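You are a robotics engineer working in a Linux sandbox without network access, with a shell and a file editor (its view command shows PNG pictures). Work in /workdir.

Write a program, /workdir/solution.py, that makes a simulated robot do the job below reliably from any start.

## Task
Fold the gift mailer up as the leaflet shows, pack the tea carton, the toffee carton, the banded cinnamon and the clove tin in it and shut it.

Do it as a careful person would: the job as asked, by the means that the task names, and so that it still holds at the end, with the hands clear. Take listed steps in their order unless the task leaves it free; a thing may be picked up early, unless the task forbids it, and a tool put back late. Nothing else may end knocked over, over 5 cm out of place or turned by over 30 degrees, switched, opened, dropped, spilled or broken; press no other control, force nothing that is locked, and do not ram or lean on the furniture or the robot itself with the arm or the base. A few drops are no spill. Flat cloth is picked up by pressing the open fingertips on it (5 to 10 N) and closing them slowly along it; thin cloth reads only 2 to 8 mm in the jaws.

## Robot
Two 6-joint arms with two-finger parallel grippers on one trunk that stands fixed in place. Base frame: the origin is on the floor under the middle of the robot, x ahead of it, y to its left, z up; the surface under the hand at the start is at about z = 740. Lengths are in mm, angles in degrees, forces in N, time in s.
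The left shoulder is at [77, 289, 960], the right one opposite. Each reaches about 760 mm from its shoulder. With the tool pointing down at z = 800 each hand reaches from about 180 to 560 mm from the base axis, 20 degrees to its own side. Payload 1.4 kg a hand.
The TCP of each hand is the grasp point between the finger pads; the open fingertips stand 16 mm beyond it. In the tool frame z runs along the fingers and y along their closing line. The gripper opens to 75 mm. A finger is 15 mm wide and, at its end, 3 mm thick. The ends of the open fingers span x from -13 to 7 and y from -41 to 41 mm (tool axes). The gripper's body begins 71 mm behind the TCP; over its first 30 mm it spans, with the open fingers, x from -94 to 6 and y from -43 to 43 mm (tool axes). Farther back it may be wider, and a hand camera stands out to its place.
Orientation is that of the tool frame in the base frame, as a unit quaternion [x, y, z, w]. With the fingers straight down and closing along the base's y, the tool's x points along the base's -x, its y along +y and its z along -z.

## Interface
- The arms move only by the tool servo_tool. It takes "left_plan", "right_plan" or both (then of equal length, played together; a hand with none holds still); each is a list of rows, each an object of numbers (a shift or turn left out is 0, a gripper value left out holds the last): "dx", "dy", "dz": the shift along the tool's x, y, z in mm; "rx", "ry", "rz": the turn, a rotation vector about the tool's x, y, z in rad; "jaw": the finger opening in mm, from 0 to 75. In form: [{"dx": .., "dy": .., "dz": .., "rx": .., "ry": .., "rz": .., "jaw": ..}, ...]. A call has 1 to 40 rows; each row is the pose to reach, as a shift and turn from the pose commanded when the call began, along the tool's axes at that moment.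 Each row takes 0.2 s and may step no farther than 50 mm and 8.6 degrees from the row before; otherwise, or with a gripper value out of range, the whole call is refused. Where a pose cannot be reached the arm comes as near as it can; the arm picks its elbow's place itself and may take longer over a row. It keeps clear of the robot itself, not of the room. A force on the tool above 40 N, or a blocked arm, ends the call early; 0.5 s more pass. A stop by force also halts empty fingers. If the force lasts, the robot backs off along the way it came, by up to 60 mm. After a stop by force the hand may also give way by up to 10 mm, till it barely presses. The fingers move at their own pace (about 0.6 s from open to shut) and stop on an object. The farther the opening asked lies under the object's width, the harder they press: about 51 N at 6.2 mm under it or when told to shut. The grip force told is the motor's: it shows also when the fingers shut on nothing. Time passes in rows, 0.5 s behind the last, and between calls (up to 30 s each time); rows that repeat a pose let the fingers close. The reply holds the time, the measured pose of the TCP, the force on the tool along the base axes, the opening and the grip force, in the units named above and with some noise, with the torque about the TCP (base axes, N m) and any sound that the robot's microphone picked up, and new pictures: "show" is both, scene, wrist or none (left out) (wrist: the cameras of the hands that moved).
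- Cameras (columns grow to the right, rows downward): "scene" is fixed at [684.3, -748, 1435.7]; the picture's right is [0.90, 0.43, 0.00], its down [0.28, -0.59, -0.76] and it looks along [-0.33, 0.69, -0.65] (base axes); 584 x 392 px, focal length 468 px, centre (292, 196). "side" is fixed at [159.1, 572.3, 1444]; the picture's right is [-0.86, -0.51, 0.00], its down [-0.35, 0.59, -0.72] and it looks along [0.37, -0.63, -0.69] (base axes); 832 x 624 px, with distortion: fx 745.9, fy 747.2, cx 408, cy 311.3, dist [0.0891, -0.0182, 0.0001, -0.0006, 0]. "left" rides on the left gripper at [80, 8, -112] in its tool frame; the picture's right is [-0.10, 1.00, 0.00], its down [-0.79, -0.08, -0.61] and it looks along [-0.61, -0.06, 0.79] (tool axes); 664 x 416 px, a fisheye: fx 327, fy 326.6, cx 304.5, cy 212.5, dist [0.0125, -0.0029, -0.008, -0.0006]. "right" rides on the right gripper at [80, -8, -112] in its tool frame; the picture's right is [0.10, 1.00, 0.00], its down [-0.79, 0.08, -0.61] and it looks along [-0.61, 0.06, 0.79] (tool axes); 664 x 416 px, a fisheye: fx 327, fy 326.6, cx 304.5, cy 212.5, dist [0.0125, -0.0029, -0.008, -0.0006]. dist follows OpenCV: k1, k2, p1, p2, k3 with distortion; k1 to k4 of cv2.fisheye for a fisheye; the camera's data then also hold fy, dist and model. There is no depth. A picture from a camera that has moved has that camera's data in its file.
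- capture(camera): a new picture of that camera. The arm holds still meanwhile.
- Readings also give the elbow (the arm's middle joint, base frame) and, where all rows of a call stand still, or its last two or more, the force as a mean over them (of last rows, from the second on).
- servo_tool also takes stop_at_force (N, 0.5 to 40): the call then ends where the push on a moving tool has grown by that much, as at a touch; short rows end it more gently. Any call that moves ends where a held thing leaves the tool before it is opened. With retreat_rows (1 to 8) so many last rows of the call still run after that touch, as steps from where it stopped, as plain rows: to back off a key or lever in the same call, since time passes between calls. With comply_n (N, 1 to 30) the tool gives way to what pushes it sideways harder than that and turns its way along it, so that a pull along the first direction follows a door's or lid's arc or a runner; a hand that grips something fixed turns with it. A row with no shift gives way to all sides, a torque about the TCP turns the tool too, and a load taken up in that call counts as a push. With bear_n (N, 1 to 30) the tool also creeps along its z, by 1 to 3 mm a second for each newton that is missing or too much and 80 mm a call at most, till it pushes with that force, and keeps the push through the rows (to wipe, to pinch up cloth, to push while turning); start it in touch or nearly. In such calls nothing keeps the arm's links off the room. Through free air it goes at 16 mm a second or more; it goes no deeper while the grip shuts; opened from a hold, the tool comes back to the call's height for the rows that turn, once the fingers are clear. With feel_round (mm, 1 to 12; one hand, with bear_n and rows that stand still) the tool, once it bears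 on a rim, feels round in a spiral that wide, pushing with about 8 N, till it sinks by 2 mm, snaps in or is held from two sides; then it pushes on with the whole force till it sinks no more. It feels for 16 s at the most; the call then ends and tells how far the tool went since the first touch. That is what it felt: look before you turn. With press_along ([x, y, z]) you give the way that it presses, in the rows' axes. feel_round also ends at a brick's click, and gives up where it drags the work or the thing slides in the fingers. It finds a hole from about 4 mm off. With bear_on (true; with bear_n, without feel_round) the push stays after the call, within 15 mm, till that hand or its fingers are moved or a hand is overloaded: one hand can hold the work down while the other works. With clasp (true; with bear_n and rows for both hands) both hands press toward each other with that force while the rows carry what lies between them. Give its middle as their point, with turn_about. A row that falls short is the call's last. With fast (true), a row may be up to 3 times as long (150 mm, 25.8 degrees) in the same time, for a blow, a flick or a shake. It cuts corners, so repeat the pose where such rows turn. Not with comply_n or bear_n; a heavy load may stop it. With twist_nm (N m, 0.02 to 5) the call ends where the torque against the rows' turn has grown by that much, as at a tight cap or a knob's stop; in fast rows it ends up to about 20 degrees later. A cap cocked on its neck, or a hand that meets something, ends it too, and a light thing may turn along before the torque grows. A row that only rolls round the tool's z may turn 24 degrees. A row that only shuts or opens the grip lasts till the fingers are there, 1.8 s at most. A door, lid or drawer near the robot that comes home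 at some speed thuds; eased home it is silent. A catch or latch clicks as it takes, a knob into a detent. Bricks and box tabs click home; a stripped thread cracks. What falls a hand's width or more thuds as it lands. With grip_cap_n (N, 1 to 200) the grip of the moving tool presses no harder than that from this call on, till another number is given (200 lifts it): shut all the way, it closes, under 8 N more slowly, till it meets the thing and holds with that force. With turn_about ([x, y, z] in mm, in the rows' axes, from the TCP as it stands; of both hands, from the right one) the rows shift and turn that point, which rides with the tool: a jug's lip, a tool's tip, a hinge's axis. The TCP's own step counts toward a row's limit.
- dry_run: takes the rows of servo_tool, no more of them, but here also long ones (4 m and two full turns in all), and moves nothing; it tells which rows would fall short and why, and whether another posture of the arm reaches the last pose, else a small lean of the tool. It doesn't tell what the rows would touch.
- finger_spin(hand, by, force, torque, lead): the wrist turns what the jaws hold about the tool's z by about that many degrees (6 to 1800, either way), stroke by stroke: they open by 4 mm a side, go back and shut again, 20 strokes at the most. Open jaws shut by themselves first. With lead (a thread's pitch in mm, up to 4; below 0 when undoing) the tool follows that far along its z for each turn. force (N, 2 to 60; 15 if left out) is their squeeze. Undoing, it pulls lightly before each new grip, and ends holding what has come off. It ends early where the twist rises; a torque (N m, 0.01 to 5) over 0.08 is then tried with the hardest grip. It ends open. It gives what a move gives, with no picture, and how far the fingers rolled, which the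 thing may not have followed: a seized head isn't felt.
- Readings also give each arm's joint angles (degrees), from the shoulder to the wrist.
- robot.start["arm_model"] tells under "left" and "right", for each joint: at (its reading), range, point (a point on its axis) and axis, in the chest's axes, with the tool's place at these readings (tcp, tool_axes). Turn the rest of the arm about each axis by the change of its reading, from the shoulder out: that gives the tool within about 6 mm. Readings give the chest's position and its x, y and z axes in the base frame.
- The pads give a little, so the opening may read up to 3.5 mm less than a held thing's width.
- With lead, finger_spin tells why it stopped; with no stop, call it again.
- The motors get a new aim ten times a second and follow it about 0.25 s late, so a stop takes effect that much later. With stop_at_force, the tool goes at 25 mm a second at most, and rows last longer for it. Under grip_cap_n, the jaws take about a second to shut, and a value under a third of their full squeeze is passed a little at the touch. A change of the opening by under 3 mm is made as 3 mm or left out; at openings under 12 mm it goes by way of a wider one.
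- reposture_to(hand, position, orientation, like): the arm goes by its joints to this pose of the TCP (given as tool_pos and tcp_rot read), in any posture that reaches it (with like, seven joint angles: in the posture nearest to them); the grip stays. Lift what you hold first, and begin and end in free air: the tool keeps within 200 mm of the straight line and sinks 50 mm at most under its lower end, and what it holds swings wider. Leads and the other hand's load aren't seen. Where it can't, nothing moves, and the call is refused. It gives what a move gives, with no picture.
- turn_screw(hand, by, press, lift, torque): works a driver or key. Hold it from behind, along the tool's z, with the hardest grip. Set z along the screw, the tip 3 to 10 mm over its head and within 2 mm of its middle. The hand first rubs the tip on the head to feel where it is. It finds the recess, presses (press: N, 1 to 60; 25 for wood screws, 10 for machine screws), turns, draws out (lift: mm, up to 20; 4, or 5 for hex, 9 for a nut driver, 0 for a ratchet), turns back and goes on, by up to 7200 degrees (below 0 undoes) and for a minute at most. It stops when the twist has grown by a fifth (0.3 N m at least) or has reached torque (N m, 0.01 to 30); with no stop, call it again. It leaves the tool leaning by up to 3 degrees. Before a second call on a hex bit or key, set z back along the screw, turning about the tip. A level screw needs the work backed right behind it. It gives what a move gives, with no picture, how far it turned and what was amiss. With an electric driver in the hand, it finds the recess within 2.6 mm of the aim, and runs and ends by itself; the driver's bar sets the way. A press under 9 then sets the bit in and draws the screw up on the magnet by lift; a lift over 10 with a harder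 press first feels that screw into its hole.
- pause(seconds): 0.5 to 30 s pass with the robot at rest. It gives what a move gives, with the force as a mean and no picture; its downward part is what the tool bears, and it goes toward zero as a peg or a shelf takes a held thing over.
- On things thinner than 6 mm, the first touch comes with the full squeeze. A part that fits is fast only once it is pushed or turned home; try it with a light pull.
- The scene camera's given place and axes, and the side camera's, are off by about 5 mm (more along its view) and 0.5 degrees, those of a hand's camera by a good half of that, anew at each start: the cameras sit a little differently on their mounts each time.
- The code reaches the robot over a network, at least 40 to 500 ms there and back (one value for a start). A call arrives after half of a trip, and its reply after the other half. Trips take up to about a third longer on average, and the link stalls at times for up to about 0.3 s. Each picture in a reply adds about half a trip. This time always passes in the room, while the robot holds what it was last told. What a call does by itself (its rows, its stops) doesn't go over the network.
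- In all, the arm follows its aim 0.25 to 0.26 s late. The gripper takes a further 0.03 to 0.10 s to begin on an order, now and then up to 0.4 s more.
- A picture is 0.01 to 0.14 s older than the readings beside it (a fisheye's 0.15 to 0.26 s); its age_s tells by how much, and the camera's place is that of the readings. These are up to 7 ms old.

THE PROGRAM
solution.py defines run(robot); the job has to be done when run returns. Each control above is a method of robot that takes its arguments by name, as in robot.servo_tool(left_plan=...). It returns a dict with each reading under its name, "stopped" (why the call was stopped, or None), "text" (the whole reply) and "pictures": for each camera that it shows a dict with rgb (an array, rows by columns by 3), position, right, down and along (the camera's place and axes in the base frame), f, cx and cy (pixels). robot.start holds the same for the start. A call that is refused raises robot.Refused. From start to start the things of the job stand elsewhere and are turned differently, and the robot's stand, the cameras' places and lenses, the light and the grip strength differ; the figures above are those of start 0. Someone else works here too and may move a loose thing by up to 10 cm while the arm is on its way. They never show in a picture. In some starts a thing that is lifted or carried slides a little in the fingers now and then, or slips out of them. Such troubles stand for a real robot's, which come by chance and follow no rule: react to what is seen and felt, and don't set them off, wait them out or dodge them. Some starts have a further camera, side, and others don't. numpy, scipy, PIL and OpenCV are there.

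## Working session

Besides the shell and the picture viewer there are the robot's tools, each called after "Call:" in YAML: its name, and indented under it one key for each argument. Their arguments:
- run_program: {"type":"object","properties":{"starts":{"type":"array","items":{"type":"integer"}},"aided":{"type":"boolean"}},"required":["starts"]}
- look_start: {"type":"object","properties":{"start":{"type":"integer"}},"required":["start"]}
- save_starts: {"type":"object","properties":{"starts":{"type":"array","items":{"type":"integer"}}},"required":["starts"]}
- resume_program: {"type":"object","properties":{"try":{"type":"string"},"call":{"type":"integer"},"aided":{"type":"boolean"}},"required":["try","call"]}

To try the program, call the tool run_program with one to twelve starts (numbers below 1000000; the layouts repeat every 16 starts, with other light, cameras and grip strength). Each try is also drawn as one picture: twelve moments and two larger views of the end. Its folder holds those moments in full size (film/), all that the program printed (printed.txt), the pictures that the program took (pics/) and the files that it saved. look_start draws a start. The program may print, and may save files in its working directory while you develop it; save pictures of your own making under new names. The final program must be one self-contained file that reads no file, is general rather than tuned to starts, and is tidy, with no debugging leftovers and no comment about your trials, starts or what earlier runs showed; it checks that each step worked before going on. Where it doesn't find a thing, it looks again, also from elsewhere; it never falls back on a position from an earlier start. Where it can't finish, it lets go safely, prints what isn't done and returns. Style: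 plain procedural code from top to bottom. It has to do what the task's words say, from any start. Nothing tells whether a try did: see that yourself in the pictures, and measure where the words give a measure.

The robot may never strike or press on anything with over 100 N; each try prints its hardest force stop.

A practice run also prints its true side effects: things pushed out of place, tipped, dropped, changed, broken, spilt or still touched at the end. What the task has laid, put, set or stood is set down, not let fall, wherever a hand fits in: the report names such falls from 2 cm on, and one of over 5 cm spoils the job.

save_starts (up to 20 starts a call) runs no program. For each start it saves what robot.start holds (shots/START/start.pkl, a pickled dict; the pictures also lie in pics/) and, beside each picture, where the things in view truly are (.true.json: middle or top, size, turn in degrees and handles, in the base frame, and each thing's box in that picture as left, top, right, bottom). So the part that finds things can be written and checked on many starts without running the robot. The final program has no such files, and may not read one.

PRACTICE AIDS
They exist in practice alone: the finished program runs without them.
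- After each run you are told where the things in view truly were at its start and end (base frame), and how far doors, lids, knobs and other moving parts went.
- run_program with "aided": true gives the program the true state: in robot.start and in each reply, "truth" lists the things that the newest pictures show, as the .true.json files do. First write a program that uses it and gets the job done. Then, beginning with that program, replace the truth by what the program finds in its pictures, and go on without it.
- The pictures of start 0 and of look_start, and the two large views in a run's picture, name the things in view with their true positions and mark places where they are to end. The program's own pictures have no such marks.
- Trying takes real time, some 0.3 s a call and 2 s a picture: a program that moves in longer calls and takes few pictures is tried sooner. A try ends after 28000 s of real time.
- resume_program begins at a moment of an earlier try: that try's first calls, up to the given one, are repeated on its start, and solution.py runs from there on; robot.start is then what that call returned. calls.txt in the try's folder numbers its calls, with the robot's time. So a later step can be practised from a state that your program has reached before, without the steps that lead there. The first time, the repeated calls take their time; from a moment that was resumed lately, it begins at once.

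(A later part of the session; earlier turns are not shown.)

```bash
cd /workdir; cat parts/30_move.py parts/40_arrange.py
```

```text
# ------------------------------------------------------------------ moving
# The joints are soft, so a push is made by commanding each joint as much
# beyond its place as its spring needs to give the torque.

STIFFNESS = np.radians([80, 80, 80, 10, 10, 10.0])
FRICTION = np.array([0.3, 0.85, 0.5, 0.55, 0.35, 0.45]) + BACKLASH
TIP = np.array([-1.5, 0, 16])
NO_FORCE = np.zeros(3)
sounds = set()


class Trouble(Exception):
    """A step could not be done as planned."""


def note_readings(reply):
    sounds.update(re.findall(r"\w+", " ".join(re.findall(r"heard:(.*)", reply["text"]))))
    for hand, arm in arms.items():
        if hand + "_joint angles" in reply:
            arm["read"] = np.delete(np.array(reply[hand + "_joint angles"], float), 2)
        if hand + "_grip_width" in reply:
            arm["width"] = reply[hand + "_grip_width"]


def rest_where_read(hand):
    arm = arms[hand]
    arm.update(sent=arm["read"], planned=arm["read"], way=np.zeros(6), force=NO_FORCE,
               torque=np.zeros(6))


def take_up_command(robot, hand):
    """Give an arm in free air its command outright, as a move that fell short leaves it unknown."""
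    joints = arms[hand]["sent"]
    position, rot = forward(hand, joints)[:2]
    note_readings(robot.reposture_to(
        hand=hand, position=position.tolist(), like=np.insert(joints, 2, 0).tolist(),
        orientation=Rotation.from_matrix(rot).as_quat().tolist()))


def aim(along, camera_side):
    """Tool axes with the fingers along one way and the hand's camera toward another."""
    z = unit(along)
    x = unit(camera_side - z * dot(camera_side, z))
    return np.c_[x, np.cross(z, x), z]


def where(hand, point=TIP, which="read"):
    """The place of a point of the tool, and the tool's axes."""
    arm = arms[hand]
    joints = arm[which] - (arm["way"] * BACKLASH if which == "read" else 0)
    position, rot = true_tool(hand, joints, belief["values"])[:2]
    return position + rot @ point, rot


def solve(hand, place, rot, point=TIP):
    """The joint readings that bring a point of the tool to a place, and the room left."""
    goal = position = place - rot @ point
    asked = rot
    for _ in range(3):
        got, got_rot = true_tool(hand, inverse(hand, position, asked)[0], belief["values"])[:2]
        position, asked = position + goal - got, rot @ got_rot.T @ asked
    return inverse(hand, position, asked)


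def reach(hand, place, rot, point=TIP):
    """The joints for a pose; at the end of the arm's range the fingers point a little outward."""
    axis = unit(np.cross(rot[:, 2], (place - forward(hand, JOINT_ZERO)[2][0]) * (1, 1, 0)))
    for pitch in range(0, 31, 2):
        joints, room = solve(hand, place, turn(axis, pitch) @ rot, point)
        if room > 3:
            return joints
    raise Trouble(f"the {hand} hand cannot reach {np.round(place)}")


def command(hand, joints, force=NO_FORCE, point=TIP):
    """What to send so that the arm rests at these joints and pushes with this force."""
    arm = arms[hand]
    position, rot, pivots, axes = forward(hand, joints)
    torque = np.cross(axes, position + rot @ point - pivots) @ force / 1000
    way = np.clip(arm["way"] + (joints - arm["planned"]) / 0.1, -1, 1)
    arm.update(planned=joints, way=way, force=force, torque=torque)
    return np.clip(joints + way * FRICTION + torque / STIFFNESS, JOINT_LOW + 0.5, JOINT_HIGH - 0.5)


def path(hand, *stops, point=TIP, step=25):
    """Commands for straight moves through stops of (place, axes) or (place, axes, force)."""
    legs = []
    place, rot = where(hand, point, "planned")
    force = arms[hand]["force"]
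    for stop in stops:
        goal, goal_rot, goal_force = (*stop, NO_FORCE)[:3]
        swing = Rotation.from_matrix(goal_rot @ rot.T).as_rotvec()
        count = 1 + int(max(np.linalg.norm(goal - place) / step, np.linalg.norm(swing) / 0.09,
                            np.linalg.norm(goal_force - force) / 2.5))
        for part in np.arange(1, count + 1) / count:
            joints = reach(hand, place + (goal - place) * part,
                           Rotation.from_rotvec(swing * part).as_matrix() @ rot, point)
            legs.append((joints, force + (goal_force - force) * part))
        place, rot, force = goal, goal_rot, goal_force
    return [command(hand, joints, force, point) for joints, force in legs]


def swing_path(hand, joints):
    """Commands that take the arm by its joints to another posture."""
    start = arms[hand]["planned"]
    count = 1 + int(np.abs(joints - start).max() / 6)
    return [command(hand, start + (joints - start) * part)
            for part in np.arange(1, count + 1) / count]


def gap(hand, start, end):
    """The shift and turn between two commands, along the tool's axes at the first."""
    (a, a_rot), (b, b_rot) = forward(hand, start)[:2], forward(hand, end)[:2]
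    return np.r_[a_rot.T @ (b - a), Rotation.from_matrix(a_rot.T @ b_rot).as_rotvec()]


def short_rows(plans):
    """The hands' commands side by side, with rows put in between where a step is too long."""
    rows = [{hand: arms[hand]["sent"] for hand in plans}]
    for number in range(max(len(plan) for plan in plans.values())):
        last = rows[-1]
        row = {hand: plan[min(number, len(plan) - 1)] for hand, plan in plans.items()}
        gaps = np.array([gap(hand, last[hand], row[hand]) for hand in plans])
        parts = 1 + int(max(np.linalg.norm(gaps[:, :3], axis=1).max() / 42,
                            np.linalg.norm(gaps[:, 3:], axis=1).max() / 0.135))
        rows += [{hand: last[hand] + (row[hand] - last[hand]) * (part + 1) / parts
                  for hand in plans} for part in range(parts)]
    return rows[1:]


def send(robot, plans, jaws=None, settle=1, patience=5, **options):
    """Play the hands' commands together.

    Card that yields between the fingers reads as a thing lost from them, and a light knock as
    a load. Any stop slackens both arms, so they take up their commands again, gently, as often
    as patience allows; after a load, only once.
    """
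    moving, rows = list(plans), short_rows(plans)
    rows += rows[-1:] * settle
    for hand, jaw in (jaws or {}).items():
        arms[hand]["jaw"] = jaw
    while rows:
        calls = {hand + "_plan": [
            dict(zip(("dx", "dy", "dz", "rx", "ry", "rz"),
                     gap(hand, arms[hand]["sent"], row[hand]).tolist()), jaw=float(arms[hand]["jaw"]))
            for row in rows[:40]] for hand in rows[0]}
        reply = robot.servo_tool(**calls, **options)
        note_readings(reply)
        stop = re.search(r"row (\d+) \((\w+) hand\)(.*left the tool)?", reply["stopped"] or "")
        cost = 1 if stop and (stop[3] or stop[2] not in moving) else 3
        if stop and patience >= cost:
            patience -= cost
            rest = rows[min(int(stop[1]), 40, len(rows)) - 1:]
            plans = {hand: [row.get(hand, arm["sent"]) for row in rest] for hand, arm in arms.items()}
            for hand, arm in arms.items():
                arm["sent"] = arm["read"]
                plans[hand][:1] = np.linspace(arm["read"], plans[hand][0], 6)[1:]
            rows = short_rows(plans)
        elif reply["stopped"] or "short" in reply["text"]:
            for hand in arms if reply["stopped"] else rows[0]:
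                rest_where_read(hand)
            raise Trouble(f"a move ended early ({reply['stopped'] or 'out of reach'})")
        else:
            for hand, joints in rows[:40][-1].items():
                arms[hand]["sent"] = joints
            rows = rows[40:]


def move(robot, hand, *stops, point=TIP, step=25, jaw=None, **options):
    jaws = None if jaw is None else {hand: jaw}
    send(robot, {hand: path(hand, *stops, point=point, step=step)}, jaws, **options)


def travel(robot, hand, place, rot, point=TIP, **options):
    """Go straight to a place, turning the tool the way that the wrist's range allows."""
    start, joints = where(hand, point, "planned")[0], arms[hand]["planned"]
    change = reach(hand, place, rot, point) - joints
    stops = [(start + (place - start) * part,
              true_tool(hand, joints + change * part, belief["values"])[1])
             for part in np.linspace(0, 1, 2 + int(np.abs(change).max() / 25))[1:]]
    move(robot, hand, *stops, point=point, step=35, **options)


def follow(robot, hand, stops, point=TIP, most=8):
    """Go through stops of (place, axes, force, opening), making up for each lag by more force."""
    extra = NO_FORCE
    for place, rot, force, jaw in stops:
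        move(robot, hand, (place, rot, force + extra), point=point, step=12, jaw=jaw)
        position, rot, pivots, axes = forward(hand, arms[hand]["read"])
        lever = np.cross(axes, position + rot @ point - pivots)
        give = lever.T @ (lever / STIFFNESS[:, None]) * np.radians(1) / 1000
        extra = extra + 0.7 * np.linalg.solve(give, place - where(hand, point)[0])
        extra *= min(1, most / np.linalg.norm(extra))


def set_jaws(robot, hand, jaw, cap=200):
    send(robot, {hand: [arms[hand]["sent"]] * 5}, {hand: jaw}, grip_cap_n=cap)
    return arms[hand]["width"]


def at(x, y, z):
    """A place in the mailer's axes, z counted from the table."""
    return np.r_[belief["values"][:2], TABLE] + toward(x, y, z)


def toward(x, y, z):
    return turn(Z, belief["values"][2]) @ (x, y, z)


def on(panel, point, angles=None):
    """Where a point of the flat blank is now, or would be with some creases at other angles."""
    values = belief["values"].copy()
    for crease, angle in (angles or {}).items():
        values[CREASE[crease]] = angle
    rots, shifts = panel_frames(values)
    return rots[NAMES.index(panel)] @ point + shifts[NAMES.index(panel)]


def tool(along, camera_side):
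    """Tool axes from two ways in the mailer's axes."""
    return aim(toward(*along), toward(*camera_side))


def fingertip(rot, way, jaw):
    """The tip, in the tool's axes, of the finger that stands farther along a way."""
    return TIP + Y * np.sign(rot[:, 1] @ way) * (jaw / 2 + 1.2)


def photograph(robot, name):
    reply = robot.capture(camera=name)
    note_readings(reply)
    return take_view(name, reply["pictures"][name])


def look(robot, *names, reaches=(12, 6, 4, 3, 3)):
    views = [photograph(robot, name) for name in names]
    for name in set(names) & set(SIDE):
        assume(PLAY[name], 0, JOINT_PLAY)
    fit_views(views, reaches)
    return views


# ------------------------------------------------------------ making room

CENTRE = np.array([45, 0, 0])
WORK = 438
ANY_HOLD = [holding(pitch, roll) for roll in (0, 9, -9) for pitch in (PITCH, 20, 0, -20)]


def shoulder(hand):
    return np.array([60, 300 * SIDE[hand], TABLE])


def nearest_hand(place):
    return "left" if place[1] > -30 else "right"


def overview(robot, swing, pitch):
    """Pictures of the table from both hands, held high and swung outward by so many degrees."""
    for hand, side in SIDE.items():
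        heading = turn(Z, swing * side)
        travel(robot, hand, shoulder(hand) + heading @ (250, 0, 250), heading @ holding(pitch),
               jaw=75, settle=3)
    return [photograph(robot, hand) for hand in SIDE]


def fixed_cameras(robot):
    return [name for name in robot.start["pictures"] if name not in SIDE]


def survey(robot):
    """Find the blank, learn the errors of cameras and arms from it, and chart the table."""
    close = overview(robot, -25, 25)
    for pose in ((10, 5), (35, 20), (-5, 45)):
        close += overview(robot, *pose)
        fixed = [photograph(robot, name) for name in fixed_cameras(robot)]
        place, match = find_blank(fixed + close)
        say('blank',place,match)
        if match > 0.5:
            break
    else:
        raise Trouble("the mailer's blank was not found")
    for hand in SIDE:
        fit_fingertips([view for view in close if view["name"] == hand])
    assume(PLACE, place, np.array([15, 15, 4]))
    fit_views(fixed)
    fit_views(close, (40, 30, 20, 12, 6, 4, 3, 3))
    map_table(fixed + close)
    return fixed + close


def search(robot, names, views=()):
    """Find goods on the table, looking from more and more places."""
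    for pose in ((0, 15), (35, 15), (-35, 15), (10, 40), None):
        found = {name: find_good(views, name) for name in names if views}
        room.update({name: seen for name, seen in found.items() if seen is not None})
        names = [name for name in names if found.get(name) is None]
        if not names:
            return
        if pose:
            views = overview(robot, *pose) + [photograph(robot, "scene")]
    raise Trouble("not found: " + ", ".join(names))


def work_place():
    """Where the blank's middle can lie before the robot, clear of the leaflet and the edge."""
    places = np.outer(np.arange(348, 484, 4.0), X)
    ahead = charted(room["clear"], places[:, None] + [(241, y, 0) for y in (-90, 0, 90)]).min(axis=1)
    behind = charted(room["table"], places[:, None] + [(-175, y, 0) for y in (-200, 200)]).max(axis=1)
    cost = (np.abs(places[:, 0] - WORK) + 9 * np.maximum(16 - ahead, 0)
            + 3 * np.maximum(8 - behind, 0) + 999 * (ahead == 0))
    return places[cost.argmin()]


def astray():
    """The shift and turn that would bring the mailer to its place, and how much is too much.

    Close to the trunk the flat blank lies askew, which leaves a hand room at its front edge.
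    As the walls rise, the lid draws back from the leaflet and the mailer can move out.
    """
    ahead = room["middle"][0]
    yaw = np.interp(ahead, (360, 408), (33, 0))
    if folded("front") > 50:
        ahead, yaw = WORK if folded("back") > 60 else min(ahead + 24, max(ahead, WORK)), 0
    shift = (ahead * X - at(*CENTRE)) * (1, 1, 0)
    return shift, wrap(yaw - belief["values"][2]), np.interp(ahead, (365, WORK), (7, 11))


def swept():
    """How far each cell is from all that the blank, and later the hands, will pass over."""
    start, shift = belief["values"][PLACE], astray()[0]
    passed = np.any([footprint(start + shift * part) for part in np.linspace(0, 1, 12)], axis=0)
    return CELL * distance_transform_edt(~passed & (np.abs(GRID[..., 1]) > 300))


def draw_near(robot, hand, name):
    """Slide a good that lies too far off for a grip toward the shoulder, by a finger on its top."""
    out = unit((room[name][:3] - shoulder(hand)) * (1, 1, 0))
    top = GOODS[name][2] * Z
    rots = [aim(out * slope - Z, np.cross(Z, out) * SIDE[hand]) for slope in (0.4, 0.6, 0.8, 1, 1.3)]
    rot = next((rot for rot in rots if leeway(hand, room[name][:3] + 20 * out + top, rot) > 10), rots[-1])
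    travel(robot, hand, room[name][:3] - 15 * out + 90 * Z, rot, jaw=75, settle=2)
    seen = find_good([photograph(robot, hand)], name, near=room[name][:3])
    if seen is None:
        return
    place = seen[:3] + top - 4 * out
    others = np.array([room[other][:3] for other in GOODS if other != name])
    length = np.clip(np.linalg.norm(place - shoulder(hand)) - 500, 40, 170)
    ends = [place - length * turn(Z, angle) @ out for angle in (0, 20, -20, 40, -40)]
    end = max(ends, key=lambda end: min(90, np.linalg.norm(
        np.linspace(place, end, 8)[2:, None] - others, axis=2).min()))
    hold_down(robot, hand, place, rot, 5, 0)
    pull = 2.5 * unit(end - place) - 5 * Z
    move(robot, hand, (place, rot, pull), (end, rot, pull), step=8, settle=2)
    room[name] = np.r_[where(hand)[0][:2], TABLE, seen[3]]
    lift_off(robot, hand, 70)


def set_aside(robot, hand, name, distance):
    """Carry a good, low over the table, to a free spot beside the work."""
    free = ((distance > 80) & (room["table"] > 55) & (GRID[..., 0] > 348)
            & (np.linalg.norm((GRID - shoulder(hand))[..., :2], axis=2) < 470))
    for other in set(GOODS) - {name}:
        free &= np.linalg.norm((GRID - room[other][:3])[..., :2], axis=2) > 115
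    if not free.any():
        raise Trouble(f"there is no free spot for the {name}")
    spot = min(GRID[free], key=lambda spot: np.linalg.norm(spot - room[name][:3]))
    grip = take(robot, hand, name, ANY_HOLD)
    if grip is None:
        return False
    goal, hold = np.r_[spot[:2], TABLE, 0], grip[1]
    move(robot, hand, grip_at(*grip, 32), point=GRIP, step=12, settle=0, patience=0)
    travel(robot, hand, *grip_at(goal, hold, 32), GRIP, settle=0, patience=0)
    set_down(robot, hand, name, goal, hold)
    move(robot, hand, grip_at(goal, hold, 90), point=GRIP, settle=0)
    return True


def make_ready(robot, name):
    """See to it that a good lies out of the way, where it can be gripped for packing."""
    distance = swept()
    for _ in range(6):
        pose = room[name]
        hand = nearest_hand(pose)
        if (charted(distance, corners(name, pose)).min() > 35
                and choose_grip(hand, name, pose, [holding()])):
            return
        try:
            if choose_grip(hand, name, pose, ANY_HOLD) is None:
                draw_near(robot, hand, name)
            elif set_aside(robot, hand, name, distance):
                return
            else:
                search(robot, [name])
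        except Trouble as trouble:
            recover(robot, trouble)
            search(robot, [name])
    raise Trouble(f"the {name} could not be set ready")


def recover(robot, trouble):
    """After a move that went wrong, set down what is held, let go and take both hands away."""
    print("trouble:", trouble)
    say('RECOVER',trouble)
    for hand, side in SIDE.items():
        place, rot = where(hand)
        with suppress(Trouble):
            if arms[hand]["jaw"] == 0 and arms[hand]["width"] > 20:
                place[2] = TABLE + 8
            move(robot, hand, (place, rot), step=8, settle=2)
        with suppress(Trouble):
            set_jaws(robot, hand, min(arms[hand]["width"] + 20, 75))
        with suppress(Trouble):
            if place[2] < TABLE + 150:
                back = 60 * rot[:, 2] * (rot[0, 2] < 0, 1, 1)
                move(robot, hand, (place - back + 40 * Z, rot), step=12)
        with suppress(Trouble):
            travel(robot, hand, np.array([350, 260 * side, TABLE + 240]), holding(10))
        with suppress(robot.Refused):
            take_up_command(robot, hand)


def still_there(robot, hand):
    """Look from above whether the mailer is where it was last seen."""
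    before = at(0, 0, 0)
    doubt(PLACE, (3, 3, 1))
    return misfit(look(robot, hand)) < 0.08 and np.linalg.norm(at(0, 0, 0) - before) < 15


def drag_blank(robot, shift):
    """Press two fingertips on the blank and slide it as far as one hand can, up to a shift."""
    shifts = np.linspace(0 * shift, 1.15 * shift, 12)

    def stroke(hand, spot, spin):
        rot = turn(Z, spin) @ TOOL_DOWN
        good = [leeway(hand, place, rot) > 14 and charted(room["table"], place) > 45
                for place in at(*spot) + shifts]
        count = (good + [False]).index(False)
        return count - np.linalg.norm(spot - CENTRE) / 40 - abs(spin) / 200, count, hand, spot, rot

    _, count, hand, spot, rot = max(
        (stroke(hand, np.array([x, y, CARD]), spin) for hand in SIDE for spin in (0, -45, 45, -90, 90)
         for x in (-50, 0, 50, 120, 185) for y in (-45, 0, 45)), key=lambda plan: (plan[1] > 1, plan[0]))
    if count < 2:
        raise Trouble("the blank lies out of reach")
    travel(robot, hand, at(*spot) + 75 * Z, rot, jaw=75, settle=2)
    if still_there(robot, hand):
        place, pull = at(*spot), 12 * (0.5 * unit(shift) - Z)
        hold_down(robot, hand, place, rot, 12, 75)
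        move(robot, hand, (place, rot, pull), (place + shifts[count - 1], rot, pull), step=11, settle=3)
        rep(('dragged',count,local(place + shifts[count - 1])),hand)
        lift_off(robot, hand, 100)


def swing_blank(robot, angle):
    """Pin the blank's middle with one hand, and push it round by an edge with the other."""
    hand = "left" if angle > 0 else "right"
    side, rot = SIDE[hand], turn(Z, -20 * SIDE[hand]) @ holding(20)
    along = np.cross(Z, EDGE_NORMAL)
    free = np.all([panel_at(EDGE_POINT + out * EDGE_NORMAL + aside * along) < 0
                   for out in (3, 20, 38) for aside in (-14, 0, 14)], axis=0)
    solid = np.all([panel_at(EDGE_POINT - 4 * EDGE_NORMAL + aside * along) >= 0 for aside in (-14, 14)], 0)
    levers = side * np.cross(EDGE_NORMAL, EDGE_POINT - CENTRE)[:, 2]
    square = levers > np.maximum(75, 0.8 * np.linalg.norm(EDGE_POINT - CENTRE, axis=1))
    flat = panel_frames(belief["values"])[0][EDGE_PANEL, 2, 2] > 0.995

    def round_to(spot, degrees):
        return at(*CENTRE + turn(Z, side * degrees) @ (spot - CENTRE))

    def stroke(edge):
        spot, reached = EDGE_POINT[edge] + 5 * EDGE_NORMAL[edge], -99
        for degrees in np.arange(-8, abs(angle) + 4, 4):
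            place = round_to(spot, degrees)
            joints = max(leeway(hand, place, turn(Z, -20 * side) @ holding(pitch)) for pitch in (20, 36))
            if side * place[1] < 50 or place[0] < 335 or joints < 8 or charted(room["table"], place) < 20:
                break
            reached = min(degrees, abs(angle))
        return reached + levers[edge] / 20, reached, spot, spot + 17 * EDGE_NORMAL[edge]

    _, reached, spot, start = max((stroke(edge) for edge in np.flatnonzero(free & solid & square & flat)[::2]),
                                  key=lambda plan: plan[0])
    if reached <= 0:
        raise Trouble("no edge of the blank can be pushed")
    pin = aim(np.array([0.4, 0.6 * side, -1]), -X)
    travel(robot, OTHER[hand], at(*CENTRE) + 80 * Z, pin, jaw=75, settle=2)
    if not still_there(robot, OTHER[hand]):
        return
    hold_down(robot, OTHER[hand], at(*CENTRE + CARD * Z), pin, 6, 0)
    travel(robot, hand, at(*start) + 60 * Z, rot, jaw=0)
    hold_down(robot, hand, at(*start) + 2 * Z, rot, 5, 0)

    def stop(degrees):
        place = round_to(spot, degrees) + 2 * Z
        return place, rot, 2 * unit(round_to(spot, degrees + 1) + 2 * Z - place) - 5 * Z

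    sent = reached - 2
    move(robot, hand, *[stop(degrees) for degrees in steps(-2, sent, 3)], step=12, settle=2)
    for _ in range(4):
        have, want = (unit(place - at(*CENTRE)) for place in (where(hand)[0], stop(reached)[0]))
        short = side * np.degrees(np.cross(have, want)[2])
        rep(('swing',hand,spot,round(reached),round(short,1)),hand)
        if short < 1:
            break
        sent += min(0.8 * short, 5)
        move(robot, hand, stop(sent), step=5, settle=2)
    place = stop(reached - short - 3)[0]
    move(robot, hand, (place, rot), (place + 80 * Z, rot), step=20)
    lift_off(robot, OTHER[hand], 80)


def lay_blank(robot):
    """Slide and turn the blank till it lies at the work place."""
    for _ in range(12):
        shift, angle, slack = astray()
        try:
            if np.linalg.norm(shift / (slack, 18, 1)) > 1 + (abs(angle) > 3) * (shift[0] > -slack):
                drag_blank(robot, shift)
            elif abs(angle) > 3:
                swing_blank(robot, angle)
            else:
                return
        except Trouble as trouble:
            recover(robot, trouble)
        views = overview(robot, -25, 25) + [photograph(robot, "scene")]
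        assume(PLACE, find_blank(views)[0], np.array([8, 8, 3]))
        fit_views(views)
    raise Trouble("the blank could not be laid straight")
```

```bash
cd /workdir; cat parts/50_fold.py parts/80_steps.py parts/90_run.py; cat D.py
```

```text
# ----------------------------------------------------------------- folding

DWELL = 10


def hold_down(robot, hand, place, rot, force, jaw):
    move(robot, hand, (place + 60 * Z, rot), (place + 15 * Z, rot), jaw=jaw, step=30)
    move(robot, hand, (place, rot), (place, rot, -force * Z), step=5.5)


def lift_off(robot, hand, height=60, jaw=None):
    place, rot = where(hand, which="planned")
    move(robot, hand, (place, rot), (place + height * Z, rot), jaw=jaw)


def peel(robot, hand, panel, edge, rot, angle, squeeze):
    """Raise a flat panel: one finger bears behind its crease, the other rolls its edge up."""
    out = toward(*PANELS[panel][1])
    hinge, press = np.cross(out, Z), -(11 + 1.15 * squeeze) * (Z + 0.17 * out)
    rot = turn(hinge, -2) @ rot
    move(robot, hand, (on(panel, edge) - 32.5 * out + 25 * Z, rot), jaw=75, step=35, settle=2)
    glance(robot, hand)
    place = on(panel, edge) - 32.5 * out
    move(robot, hand, (place, rot), (place, rot, -12 * Z), step=10)
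    point = fingertip(rot, -out, 75)
    place, rot = where(hand, point)
    move(robot, hand, (place, rot, press), (place, turn(hinge, -1) @ rot, press), point=point)
    point = fingertip(rot, -out, set_jaws(robot, hand, 50, cap=squeeze))
    rep('shut',hand)
    place, rot = where(hand, point)
    stops = [(place, turn(hinge, part) @ rot, press) for part in np.linspace(0, angle, 16)]
    move(robot, hand, *stops, point=point)
    rep('rolled',hand)
    held = arms[hand]["width"] > 52.5
    place, rot = stops[-1][:2]
    set_jaws(robot, hand, 75)
    move(robot, hand, (place, rot), (place + 15 * Z + 5 * out, rot),
         (place + 70 * Z, turn(hinge, -angle) @ rot), point=point)
    if not held:
        raise Trouble(f"the fingers slipped off the {panel} wall")


def against(crease, panel, spot, angle, rot, moment):
    """A stop that holds a crease at an angle by a spot of a panel, against a moment in N mm."""
    place = on(panel, spot, {crease: angle})
    way = on(panel, spot, {crease: angle + 1}) - place
    return place, rot, way * np.radians(moment) / dot(way, way)


def steps(first, last, step=9):
    return np.linspace(first, last, 2 + int(abs(last - first) / step))


def pinch(robot, hand, cap):
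    """Shut the fingers on card."""
    if not 1 < set_jaws(robot, hand, 0, cap) < 9:
        raise Trouble(f"the {hand} fingers missed the card")


def fold_front(robot):
    """Grip the front wall, tip the base up by it to crease the back wall, then overfold it."""
    hold_down(robot, "left", at(83, 60, CARD), tool((-0.05, -0.4, -1), (0, 1, 0)), 14, 0)

    def grip(angle, tip=0):
        hinge, axis = at(56.5, 0, CARD / 2), toward(0, 1, 0)
        place = on("front", (-91, -40, 0), {"front": angle})
        return (hinge + turn(axis, tip) @ (place - hinge),
                turn(axis, angle + tip - 90) @ tool((0, 0.8, -1), (0, -1, 0)))

    def scoop(angle):
        place, _, force = against("front", "front", (-119.2, -40, -CARD / 2), angle, rot,
                                  np.interp(angle, (12, 45), (60, 250)))
        return place, rot, force + np.interp(angle, (25, 65), (3.5, 0)) * unit(at(-56.5, -40, 0) - place)

    rot, start = grip(82)[1], min(folded("front"), 60)
    pad, place = fingertip(rot, toward(-1, 0, 0), 72.6) - 8 * Z, scoop(start)[0]
    move(robot, "right", (place + toward(-12, -20, 75), rot), (place + toward(-12, 0, 0), rot),
         point=pad, jaw=75, step=18)
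    peek(robot,'right','behind')
    move(robot, "right", (place, rot), *[scoop(angle) for angle in steps(start, 66, 5)], point=pad)
    peek(robot,'right','scooped')
    move(robot, "right", grip(82), jaw=25, step=6, grip_cap_n=30)
    pinch(robot, "right", 30)
    peek(robot,'right','pinched')
    tips = [grip(82 - 0.74 * tip, tip) for tip in np.linspace(0, 75, 11)]
    move(robot, "right", *tips, *tips[:4:-1])
    lift_off(robot, "left", 130)
    move(robot, "right", *tips[4::-1])
    hold_down(robot, "left", at(36, 60, CARD), tool((0.03, -0.55, -1), (0, 1, 0)), 17, 0)
    doubt(PLACE, (8, 8, 3))
    assume(CREASE["front"], 79, 5)
    assume(CREASE["back"], 23, 6)
    look(robot, "left", "right")
    move(robot, "right", *[(*grip(angle), -3 * Z) for angle in steps(82, 128, 7)], grip(128))
    rot = grip(128)[1]
    set_jaws(robot, "right", 20)
    point = fingertip(rot, toward(-1, 0, 0), 20)

    def stop(angle, moment):
        return against("front", "front", (-103, -40, -3), angle, rot, moment)

    place = stop(146, 0)[0]
    move(robot, "right", stop(126, 240), stop(136, 280), (place, rot, toward(3, 0, -8)),
         (place, rot, toward(5.5, 0, -18)), point=point, step=5)
    robot.pause(seconds=DWELL)
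    peek(robot,'right','front max')
    move(robot, "right", *[stop(angle, 0) for angle in steps(142, 125)], point=point, step=12)
    stops = [(stop(angle, 0)[0], grip(angle)[1]) for angle in steps(120, 80)]
    move(robot, "right", *stops, point=point, jaw=35)
    lift_off(robot, "right", 70)
    lift_off(robot, "left", 90)


def between(value, table):
    """Read off a table of {value: point} by straight lines."""
    return np.array([np.interp(value, list(table), column) for column in zip(*table.values())])


def fold_back(robot):
    """Sweep the lid up from behind: first with the base held, then on with a side wall held."""
    def stop(angle, moment):
        along = between(angle, {20: (0.5, 0.75, -0.45), 45: (0.25, 0.88, -0.4),
                                75: (-0.1, 0.95, -0.28), 100: (-0.2, 0.85, -0.45),
                                135: (0, 0.75, -0.65)})
        spot = between(angle, {20: (250, -88, -7), 70: (242, -85, -7), 85: (205, -85, -9),
                               110: (136, -85, -13), 146: (131, -85, -15)})
        return against("back", "back", spot, angle, tool(along, (-1, 0, 0)), moment)

    hold_down(robot, "left", at(30, 60, CARD), tool((0.03, -0.55, -1), (0, 1, 0)), 17, 0)
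    point, start = TIP - 27 * Z, min(folded("back") - 4, 65)
    place, rot, _ = stop(start, 0)
    move(robot, "right", (at(30, -200, 130), rot), (place - 60 * rot[:, 2] + toward(-20, -30, 15), rot),
         (place - 45 * rot[:, 2], rot), (place, rot), point=point, jaw=0)
    move(robot, "right", *[stop(angle, 220) for angle in steps(start, 70)], point=point, step=15)
    robot.pause(seconds=3)
    move(robot, "right", *[stop(angle, 0) for angle in steps(65, 30)], point=point)
    lift_off(robot, "left", 90)
    hold_down(robot, "left", at(0, 205, CARD), tool((0, -0.7, -1), (0, 1, 0)), 20, 75)
    move(robot, "right", *[stop(angle, 220) for angle in steps(30, 105, 5)], point=point, step=15)
    place, rot, _ = stop(146, 0)
    move(robot, "right", *[stop(angle, 220) for angle in steps(105, 146, 3)],
         (place, rot, toward(-4.5, 0, -13.5)), point=point, step=15)
    robot.pause(seconds=DWELL)
    peek(robot, "scene",'back max')
    place, rot, _ = stop(72, 0)
    move(robot, "right", *[stop(angle, 0) for angle in steps(142, 72, 6)],
         (place + toward(-10, -70, 10), stop(30, 0)[1]), point=point)
    lift_off(robot, "left")


def front_hold(hand):
    side = SIDE[hand]
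    return at(-56.5, 48 * side, 44), tool((0, -side, -1), (0, side, 0))


def hold_front(robot, hand, bear=13):
    """Grip the front wall, set it upright and bear down on it."""
    side, (place, rot) = SIDE[hand], front_hold(hand)
    wall = on("front", (-101, 48 * side, 0))
    move(robot, hand, (wall + toward(0, 60 * side, 85), rot), jaw=45, step=35)
    move(robot, hand, (wall, rot), step=20, settle=2)
    pinch(robot, hand, 35)
    move(robot, hand, (place, rot), settle=2)
    move(robot, hand, (place, rot, -bear * Z))
    assume(CREASE["front"], 90, 2)
    glance(robot, OTHER[hand])


def glance(robot, hand):
    """Make sure from one hand that the mailer is still where it was."""
    before = at(0, 0, 0)
    doubt(PLACE, (4, 4, 2))
    if misfit(look(robot, hand)) > 0.05 or np.linalg.norm(at(0, 0, 0) - before) > 22:
        raise Trouble("the mailer has moved")


def let_go(robot, hand, jaw, back=80):
    """Take the push off, open the fingers and draw them back."""
    place, rot = where(hand)
    move(robot, hand, (place, rot), settle=2)
    set_jaws(robot, hand, jaw)
    move(robot, hand, (place + 10 * Z - back * rot[:, 2], rot))


def stand_by(robot, *hands):
    """Take hands out to their own sides, where their cameras see the whole mailer."""
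    plans = {hand: path(hand, (at(-30, 205 * SIDE[hand], 215),
                               tool((0.15, -0.75 * SIDE[hand], -0.65), (-1, 0, 0))), step=35)
             for hand in hands}
    send(robot, plans, dict.fromkeys(hands, 75), settle=3)


def ear_tool(hand, wall, angle):
    poses = {"front": {0: (0.45, -0.58, -0.8, -0.3, 1, 0), 90: (0.15, -0.7, -0.7, -0.25, 1, 0),
                       150: (0.05, -0.65, -0.72, -0.15, 1, 0)},
             "back": {10: (-0.1, -0.75, -0.65, -1, 0, 0), 50: (0.3, -0.72, -0.65, -1, 0, 0),
                      90: (0.8, -0.65, -0.65, -1, 0, 0), 150: (1, -0.6, -0.68, -1, 0, 0)}}[wall]
    return tool(*between(angle, poses).reshape(2, 3) * (1, SIDE[hand], 1))


def fold_ear(robot, hand, wall):
    """Push an ear round, low down so that its wall stays put, and hold it there to set."""
    side, ear, end = SIDE[hand], f"{hand} {wall} ear", 1 if wall == "back" else -1

    def stop(angle, moment):
        return against(ear, ear, (79 * end, 136 * side, -5), angle, ear_tool(hand, wall, angle),
                       moment)

    start = folded(ear)
    place, rot, _ = stop(start - 32, 0)
    move(robot, hand, (place + toward(0, 75 * side, 75), rot),
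         (place + toward(0, 20 * side, 15), rot), jaw=0, step=35)
    move(robot, hand, (place, rot), *[stop(angle, 65) for angle in steps(start, 152, 8)], step=10)
    robot.pause(seconds=DWELL)

    rot = stop(120, 0)[1]
    stops = [(stop(angle, 0)[0], rot) for angle in steps(135, 80, 15)]
    move(robot, hand, *stops, (stops[-1][0] + toward(-10, 65 * side, 60), rot))


def stand_lid_up(robot, hand):
    """Push the back wall upright by the tuck flap; its crease's friction then keeps it there."""
    side = SIDE[hand]
    rot = tool((0.15, -0.8 * side, -0.6), (-1, 0, 0))

    def stop(angle, moment):
        return against("back", "back", (262, 68 * side, -9), angle, rot, moment)

    start = folded("back") - 7
    place = stop(start, 0)[0]
    move(robot, hand, (at(20, 175 * side, 250), rot), (place - 75 * rot[:, 2], rot), (place, rot),
         jaw=0, step=35)
    move(robot, hand, *[stop(angle, 90) for angle in steps(start, 93, 3)], step=12)
    place = stop(83, 0)[0]
    move(robot, hand, (place, rot), (place - 75 * rot[:, 2], rot), (at(0, 175 * side, 250), rot))


def side_tool(hand, lean, pitch=0.55):
    """Fingers that close across a side wall, leaning out from the mailer by so many degrees."""
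    return turn(toward(SIDE[hand], 0, 0), -lean) @ tool((pitch, 0, -1), (-1, 0, 0))


def roll_side(robot, hand):
    """Lift a side upright and roll its end over the ears.

    The upper finger draws away from the creases as it pushes, so that both of them bend.
    """
    side, corner = SIDE[hand], np.array([4, 0, 16])

    def stop(outer, top, inner, lever, force, lean=55, jaw=56):
        angles = {f"{hand} outer": outer, f"{hand} top": top, f"{hand} inner": inner}
        place = on(f"{hand} inner", (0, (173 + lever) * side, -2), angles)
        way, rot = np.radians(outer + top + inner + 65), side_tool(hand, lean)
        return (place + rot[:, 1] * np.sign(rot[:, 1] @ toward(0, side, 0)) * jaw / 2, rot,
                force * toward(0, side * np.cos(way), np.sin(way)), jaw)

    rot = side_tool(hand, 55)
    move(robot, hand, (at(0, 255 * side, 90), rot), (at(0, 250 * side, 22), rot), point=corner,
         jaw=0, step=35)
    lifts = [stop(outer, 4, 31, 40 - 0.38 * outer, 1, jaw=0)[:3] for outer in steps(0, 58, 15)]
    move(robot, hand, (at(0, 245 * side, 5), rot), (at(0, 215 * side, 5), rot), *lifts,
         point=corner, step=10)
    for jaw in (20, 40, 56):
        move(robot, hand, stop(58, 4, 31, 17, 0.6, jaw=jaw)[:3], point=corner, jaw=jaw, settle=0)
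    follow(robot, hand, [
        stop(75, 4, 33, 16, 1.2), stop(90, 6, 38, 16, 2.5), stop(90, 12, 48, 18, 4, 52),
        stop(90, 25, 50, 21, 4, 45), stop(90, 42, 50, 24, 3.7, 36), stop(90, 60, 50, 28, 3.3, 25),
        stop(88, 76, 50, 33, 3, 12), stop(86, 84, 54, 40, 2.7, 3, 50)], corner)
    move(robot, hand, (at(5, 85 * side, 20), side_tool(hand, 0), -2 * Z), point=corner, jaw=38)


def seat_tabs(robot, hand):
    """Squeeze a rolled side shut, and press its tabs into their slots with the palm."""
    side, palm, rot = SIDE[hand], np.array([5, 0, -71]), side_tool(hand, 0, 1.1)
    place, inward = at(-32, 99 * side, 71), toward(0, -side, 0)
    move(robot, hand, (place + 12 * inward, rot, -Z), point=palm, jaw=33, step=12)
    sounds.clear()
    for force in (14, 18, 22):
        move(robot, hand, (place, rot, inward), point=palm, jaw=0, grip_cap_n=21 + force, settle=7)
        move(robot, hand, (place, rot, inward - force * Z), point=palm)
        set_jaws(robot, hand, 9)
        set_jaws(robot, hand, 14)
        if "click" in sounds:
            break
    move(robot, hand, (place, rot), (place + 30 * Z, side_tool(hand, 0)), point=palm, jaw=25)
    return "click" in sounds


# --------------------------------------------------------------- the steps
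# Each step returns the creases that it has worked on, with the angles it expects of them.

def inspect(robot, expected):
    """Measure the mailer from both sides; failing that, from above."""
    for crease, angle in expected.items():
        assume(CREASE[crease], angle, 5)
    stand_by(robot, "left", "right")
    for hand in SIDE:
        assume(PLAY[hand], 0, JOINT_PLAY)
    views = [photograph(robot, name) for name in ("left", "right", "scene")]
    if not (fit_mailer(views, expected) or fit_mailer(views + overview(robot, -25, 25), expected)):
        raise Trouble("the mailer is not seen as it should be")
    return views


def set_straight(robot):
    """Bring the mailer back to the work place if it has strayed."""
    shift, angle, slack = astray()
    if abs(shift[0]) < 1.5 * slack and abs(shift[1]) < 28 and abs(angle) < 7:
        return
    if folded("front") < 50:
        lay_blank(robot)
    else:
        hand, yaw = nearest_hand(at(-56.5, 0, 0)), belief["values"][2] + angle
        place = at(*CENTRE) + shift - turn(Z, yaw) @ CENTRE
        hold_front(robot, hand, 0)
        assume(PLACE, (*place[:2], yaw), np.array([6, 6, 3]))
        move(robot, hand, front_hold(hand), step=8, settle=3)
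        let_go(robot, hand, 45)
    inspect(robot, {})


def attempt(robot, work, expected, done):
    """Do a piece of work till the pictures show that it is done."""
    for _ in range(3):
        try:
            set_straight(robot)
            work()
            inspect(robot, expected)
        except Trouble as trouble:
            recover(robot, trouble)
            inspect(robot, {crease: folded(crease) for crease in expected})
        if done():
            return
        say('NOT DONE',expected)
    raise Trouble("could not fold: " + ", ".join(expected))


def raise_front_edge(robot):
    squeezes = iter((10, 13, 8))
    stand_by(robot, "left", "right")
    attempt(robot, lambda: peel(robot, "right", "front", (-119.2, -70, 0),
                                tool((0, 0.12, -1), (0, -1, 0)), 44, next(squeezes)),
            {"front": 16}, lambda: folded("front") > 10)


def raise_side_edges(robot):
    for hand, side in SIDE.items():
        crease, squeezes = f"{hand} inner", iter((7, 10, 7))
        attempt(robot, lambda: peel(robot, hand, crease, (0, 233.7 * side, 0),
                                    side_tool(hand, 0, 0.08), 52, next(squeezes)),
                {crease: 21}, lambda: folded(crease) > 12)


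def raise_front(robot):
    for hand in SIDE:
        doubt(CREASE[f"{hand} front ear"], 1)

    def work():
        fold_front(robot)
        for hand in SIDE:
            assume(CREASE[f"{hand} front ear"], -15, 4)

    attempt(robot, work, {"front": 87, "back": 22}, lambda: folded("front") > 76 and folded("back") > 14)


def raise_back(robot):
    def work():
        fold_back(robot)
        assume(CREASE["left inner"], 14, 5)
        for hand in SIDE:
            assume(CREASE[f"{hand} back ear"], -16, 4)

    attempt(robot, work, {"back": 88}, lambda: folded("back") > 76)


def turn_ears_in(robot):
    for hand in SIDE:
        ears = {f"{hand} {wall} ear": wall for wall in ("back", "front")}

        def work():
            hold_front(robot, OTHER[hand])
            for ear, wall in ears.items():
                if folded(ear) < 76:
                    fold_ear(robot, hand, wall)
            stand_by(robot, hand)
            let_go(robot, OTHER[hand], 45)
            doubt([CREASE["front"], CREASE["back"]], 7)

        attempt(robot, work, dict.fromkeys(ears, 90), lambda: min(map(folded, ears)) >= 76)


def roll_sides(robot):
    for hand in ("right", "left"):
        def work():
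            hold_front(robot, OTHER[hand])
            if folded("back") < 85:
                stand_lid_up(robot, hand)
                stand_by(robot, hand)
                assume(CREASE["back"], 87, 5)
                glance(robot, hand)
            roll_side(robot, hand)
            seat_tabs(robot, hand)
            let_go(robot, hand, 25, 55)
            stand_by(robot, hand)
            let_go(robot, OTHER[hand], 45)

        work()
        if "click" not in sounds:
            raise Trouble(f"the {hand} tabs did not click")
        for crease in ("outer", "top", "inner", "front ear", "back ear"):
            assume(CREASE[f"{hand} {crease}"], 90, 0.5)
        assume(CREASE["front"], 90, 1)
        assume(CREASE["back"], 89, 1.5)
        inspect(robot, {})
        save(hand + 'side')


def pack_goods(robot):
    for name in PACKING:
        for _ in range(4):
            try:
                set_straight(robot)
                make_ready(robot, name)
                pack(robot, nearest_hand(room[name]), name)
            except Trouble as trouble:
                recover(robot, trouble)
            search(robot, [name], inspect(robot, {}))
            goods()
            say('   found',name,local(room[name][:3]),room[name][3])
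            if packed(name):
                break
        else:
            raise Trouble(f"the {name} could not be packed")


def turn_flaps_in(robot):
    for hand in SIDE:
        def work():
            hold_front(robot, OTHER[hand])
            fold_wing(robot, hand)
            stand_by(robot, hand)
            let_go(robot, OTHER[hand], 45)
            doubt([CREASE["back"], CREASE["lid"]], 3)

        attempt(robot, work, {f"{hand} wing": 92}, lambda: folded(f"{hand} wing") > 82)

    def work():
        hold_front(robot, "left")
        crease_tuck(robot)
        stand_by(robot, "right")
        let_go(robot, "left", 45)
        doubt([CREASE["back"], CREASE["lid"]], 3)

    attempt(robot, work, {"tuck": 41}, lambda: folded("tuck") > 30)


def shut(robot):
    shut_lid(robot)
    assume(CREASE["tuck"], 90, 1)
    inspect(robot, {"lid": 90})


def clear_table(robot):
    search(robot, list(GOODS), survey(robot))
    room["middle"] = work_place()
    say('goal',room['middle'])
    for name in sorted(GOODS, key=lambda name: room[name][0]):
        make_ready(robot, name)


STEPS = [clear_table, lay_blank, raise_front_edge, raise_front, raise_side_edges, raise_back,
         turn_ears_in, roll_sides, pack_goods, turn_flaps_in, shut]


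def run(robot):
    start_belief()
    arms.update({hand: {"jaw": 75} for hand in SIDE})
    note_readings(robot.start)
    for hand in SIDE:
        rest_where_read(hand)
    for number, step in enumerate(STEPS):
        try:
            step(robot)
        except (Trouble, robot.Refused) as trouble:
            recover(robot, trouble)
            print("not done:", ", ".join(left.__name__.replace("_", " ") for left in STEPS[number:]))
            return
    print("done")
# dev harness: wraps the robot, logs, checks clearances, saves state
import glob,pickle,signal,time,os
for _f in sorted(glob.glob('/workdir/parts/[0-8]*.py')):exec(compile(open(_f).read(),_f,'exec'))
from scipy.ndimage import distance_transform_edt
from scipy.spatial import cKDTree
np.set_printoptions(precision=1,suppress=True,linewidth=200)
LOG=open('log.txt','w');T={};N={'calls':0,'pics':0,'clock':0}
def say(*a):print(*a,file=LOG,flush=True)
ALIAS={'front':'front wall','back':'back wall','tuck':'tuck flap','outer':'outer wall','top':'wall top','inner':'inner wall','wing':'lid wing'}
def tname(n):return 'gift mailer '+' '.join(n.split()[:-1]+[ALIAS.get(n.split()[-1],n.split()[-1])])
def short(n):return n if ' ' not in n else ''.join(w[0] for w in n.split())
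def truth(est=False):
    if 'gift mailer' not in T:return 'est '+str(belief['values'][:3])+' '.join(f"{short(n)}={belief['values'][i]:.0f}" for n,i in CREASE.items() if abs(belief['values'][i])>1.5)
    m=T['gift mailer'];v=belief['values']
    s=f"[{m['centre'][0]:.0f} {m['centre'][1]:.0f} {wrap(m['yaw']+90):.0f}"+(f" t{m['tilt']}" if m['tilt'] else '')+']'+(str(v[:3]) if est else '')
    b=T.get(tname('back'))
    for n in('left back ear','right back ear'):
        t=T.get(tname(n))
        if t and t['n']==N['calls'] and not(b and b['n']==N['calls']) and t['centre'][2]>745:
            p=turn(Z,-wrap(m['yaw']+90))@(np.array(t['centre'])-m['centre']);o=(np.sin(np.radians(t['now']))*26);c=np.array([56.5-p[0],p[2]])
            b=T[tname('back')]=dict(n=N['calls'],now=wrap(180-np.degrees(np.arctan2(c[1],c[0])+np.arctan2(o,30.5))))
    for n,i in CREASE.items():
        t=T.get(tname(n))
        if t and (abs(t['now'])>1.5 or est and abs(v[i])>1.5):s+=f" {short(n)}={t['now']:.0f}"+('' if t['n']==N['calls'] else '?')+(f"/{v[i]:.0f}" if est else '')
    return s
def local(p):return turn(Z,-belief['values'][2])@(p-at(0,0,0))
def push(h,pt=TIP):
    a=arms[h];p,R,ps,ax=forward(h,a['read']);J=np.cross(ax,p+R@pt-ps)/1000;w=1/(FRICTION*STIFFNESS)
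    return turn(Z,-belief['values'][2])@np.linalg.lstsq(J*w[:,None],(a['sent']-a['read']-.7*a['way']*FRICTION)*STIFFNESS*w,rcond=None)[0]
def rep(tag,h=None,pt=TIP):
    say(tag,*([h[0],local(where(h,pt)[0]),'F',push(h,pt),'w',arms[h]['width']] if h else []),truth())
DIST=[distance_transform_edt(np.pad(BLANK[::2,::2]!=k,100,constant_values=True)).astype(np.float32) for k in range(len(NAMES))]
def cloud(h,q,jaw):
    P=[]
    for d in np.arange(0,88,7.):
        x0=np.interp(d,[0,56,66,87],[-8,-55,-85,-94]);t=np.interp(d,[0,25,76,87],[2.5,5,24,5])
        for x in np.linspace(x0,6,int((6-x0)/10)+2):
            P+=[(x,s*(jaw/2+y),16-d,0,d>20) for s in(1,-1) for y in(0,t)]
    P+=[(x,y,z,0,2) for x in np.linspace(-94,6,9) for y in np.linspace(-43,43,8) for z in(-71,-101)]
    P+=[(-44,0,z,33,2) for z in(-110,-130,-150,-170)]+[(90,8*SIDE[h],-122,22,3)]+[(x,0,-135,7,3) for x in(0,20,40,60)]+[(x,y,-106,4,2) for x in(-60,-44,-28) for y in(-47,47)]
    P=np.array(P,float);p,R,ps,ax,_=true_tool(h,q,belief['values']);W=np.c_[p+P[:,:3]@R.T,P[:,3:]]
    for a,b,r in((5,3,36),(3,2,32)):W=np.r_[W,[np.r_[ps[a]+(ps[b]-ps[a])*t,r,4] for t in np.linspace(0,1,5 if a==5 else 9)]]
    f=unit(np.cross(ax[3],ps[4]-ps[3]))*SIDE[h]*-1*(1 if h=='right' else -1)
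    f=f*np.sign(f@forward(h,np.r_[q[:4],90,0])[1][:,0])*-1
    for t in(45,65,85):
        for a in range(0,360,45):W=np.r_[W,[np.r_[ps[4]+f*t+26*(np.cos(a/57.3)*ax[3]+np.sin(a/57.3)*np.cross(f,ax[3])),5,5]]]
    return W
PART=['tip','finger','body','cam','arm','motor']
def clearance(h,q,jaw,values=None):
    W=cloud(h,q,jaw);W=W[W[:,4]>0];rots,sh=panel_frames(belief['values'] if values is None else values);out=[]
    for k,n in enumerate(NAMES):
        f=(W[:,:3]-sh[k])@rots[k];c=np.clip(np.round(f[:,:2]+400),0,799).astype(int)
        d=np.hypot(DIST[k][c[:,1],c[:,0]],f[:,2])-W[:,3]-1.4;i=d.argmin();out.append((d[i],PART[int(W[i,4])],n))
    d=W[:,2]-W[:,3]-TABLE;i=d.argmin();out.append((d[i],PART[int(W[i,4])],'table'))
    d=np.hypot(np.maximum(W[:,0]-130,0),np.maximum(np.abs(W[:,2]-878)-15,0))-W[:,3];i=d.argmin();out.append((d[i],PART[int(W[i,4])],'plate'))
    return out
def apart(ql,qr):
    a,b=cloud('left',ql,arms['left']['jaw']),cloud('right',qr,arms['right']['jaw'])
    return (np.linalg.norm(a[:,None,:3]-b[None,:,:3],axis=2)-a[:,None,3]-b[None,:,3]).min()
class Wrap:
    def __init__(s,r):s.r=r;s.start=r.start;s.Refused=r.Refused;s.note(r.start)
    def note(s,r):
        N['clock']=r.get('clock',N['clock'])
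        for t in r.get('truth',[]):T[t['name']]=dict(t,n=N['calls'])
        return r
    def __getattr__(s,k):
        def f(**kw):
            r=getattr(s.r,k)(**kw);N['calls']+=1
            big={h[0]:(r[h+'_force'],np.round(arms[h]['force']).tolist()) for h in SIDE if h+'_force' in r and np.linalg.norm(r[h+'_force'])>N.get('big',32)}
            if big:say('      force',k[:5],big)
            if 'left the tool' in (r['stopped'] or ''):say('   (lost)')
            elif r['stopped'] or 'short' in r['text']:say('!!',k,r['stopped'],' | '.join(l for l in r['text'].split('\n') if not l.startswith(('left_','right_','chest','clock')))[:500])
            for l in r['text'].split('\n'):
                if 'sound' in l or 'click' in l or 'heard' in l:say('   ~~',l[:200])
            if r['stopped'] and 'left the tool' not in r['stopped']:
                for h in SIDE:
                    if h+'_joint angles' in r:
                        q=np.delete(np.array(r[h+'_joint angles'],float),2);p,R=true_tool(h,q,belief['values'])[:2];say('   at',h,local(p+R@TIP),'q',q,'F',r[h+'_force'],[(round(c[0]),)+c[1:] for c in sorted(clearance(h,q,arms[h]['width']))[:3]])
            return s.note(r)
        return f
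def begin(robot,state=None,limit=900):
    signal.alarm(limit)
    if state:
        st=pickle.load(open(state if state[0]=='/' else glob.glob(f'/workdir/runs/{state}.pkl')[0],'rb'))
        arms.update(st[0]);belief.update(st[1]);T.update(st[2]);N.update(st[3])
        if len(st)>4 and 'room' in globals():room.update(st[4])
    robot=Wrap(robot)
    if not state:
        start_belief()
        for h in SIDE:arms[h]=dict(jaw=75.)
        note_readings(robot.start)
        for h in SIDE:rest_where_read(h)
    return robot
def save(name):
    pickle.dump((arms,belief,T,N,globals().get('room',{})),open(name+'.pkl','wb'));say('SAVED',name,'call',N['calls'],'t',N['clock'],truth(True))
def overlay(view,reach=3):
    v=belief['values'];cam=true_camera(view,v);im=(255*(view['rgb'][...,::-1]/255.)**.8).astype(np.uint8).copy()
    pn,p,a,fr=visible_edges(v,cam[0])
    for q in project(view,cam,p):cv2.circle(im,tuple(np.int32(q*4+.5)),2,(0,0,255),-1,shift=2)
    pn,p,a,ms,ns,sc=match_edges(view,v,reach)
    for q,m in zip(project(view,cam,p),ms*sc):cv2.circle(im,tuple(np.int32(q*4+.5)),3,(0,255,0) if abs(m)<1.2 else (0,255,255),-1,shift=2)
    return im
_fit=fit_views
def fit_views(views,*a,**k):
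    st=pickle.dumps((belief,arms,T));r=_fit(views,*a,**k)
    for v in views:
        if 'id' not in v:
            N['pics']+=1;v['id']=N['pics']
            pickle.dump(({k:w for k,w in v.items() if k not in('hue','light','card','table','kind')},st),open(f"v{v['id']:03d}.pk",'wb'))
        cv2.imwrite(f"o{v['id']:03d}_{v['name']}.jpg",overlay(v))
    say('  fit',[f"{v['id']}{v['name'][:2]}" for v in views],r[0],round(r[1],2),f'mis {misfit(views):.3f}',truth(True));return r
def from_truth():
    m=T['gift mailer'];assume(PLACE,[*m['centre'][:2],wrap(m['yaw']+90)],np.array([3,3,1]))

_move=move
def move(robot,hand,*a,**k):
    _move(robot,hand,*a,**k)
    if N.get('verbose',1):rep('   mv '+str(local(a[-1][0])),hand,k.get('point',TIP))
def jd(h):
    a=arms[h];say('      dq',h[0],np.round(a['sent']-a['read']-.7*a['way']*FRICTION,2),'tau',np.round(100*(a['sent']-a['read']-.7*a['way']*FRICTION)*STIFFNESS),'q',a['read'])

def peek(robot,cam,tag=''):
    v=photograph(robot,cam);rep(tag,cam if cam in SIDE else None);return v
def tell(*names):
    for n,i in CREASE.items():
        t=T.get(tname(n))
        if t and t['n']>=N['calls']-3 and (not names or n in names or short(n) in names):assume(i,t['now'],2.)

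def dbg(robot,h,tag,out):
    if not N.get('dbg'):return
    photograph(robot,h);R=where(h)[1]
    say(tag,'in',local(where(h,fingertip(R,-out,arms[h]['width']))[0]),'out',local(where(h,fingertip(R,out,arms[h]['width']))[0]),'w',arms[h]['width'],'F',push(h),truth())

def goods():say('   goods',{n[:3]:(local(np.array(T[n]['centre'])).round().astype(int).tolist(),round(wrap(T[n]['yaw']-belief['values'][2],180)),T[n]['tilt']) for n in GOODS if n in T})
def play(robot,state=None,first=None,last=None,limit=3000,verbose=0,dbg=0):
    robot=begin(robot,state,limit);N['verbose']=verbose;N['dbg']=dbg
    names=[s.__name__ for s in STEPS]
    try:
        for s in STEPS[names.index(first) if first else 0:names.index(last)+1 if last else None]:
            s(robot);save(s.__name__)
        say('DONE')
    except Trouble as e:
        say('TROUBLE',e);photograph(robot,'scene');say(truth(True))
```

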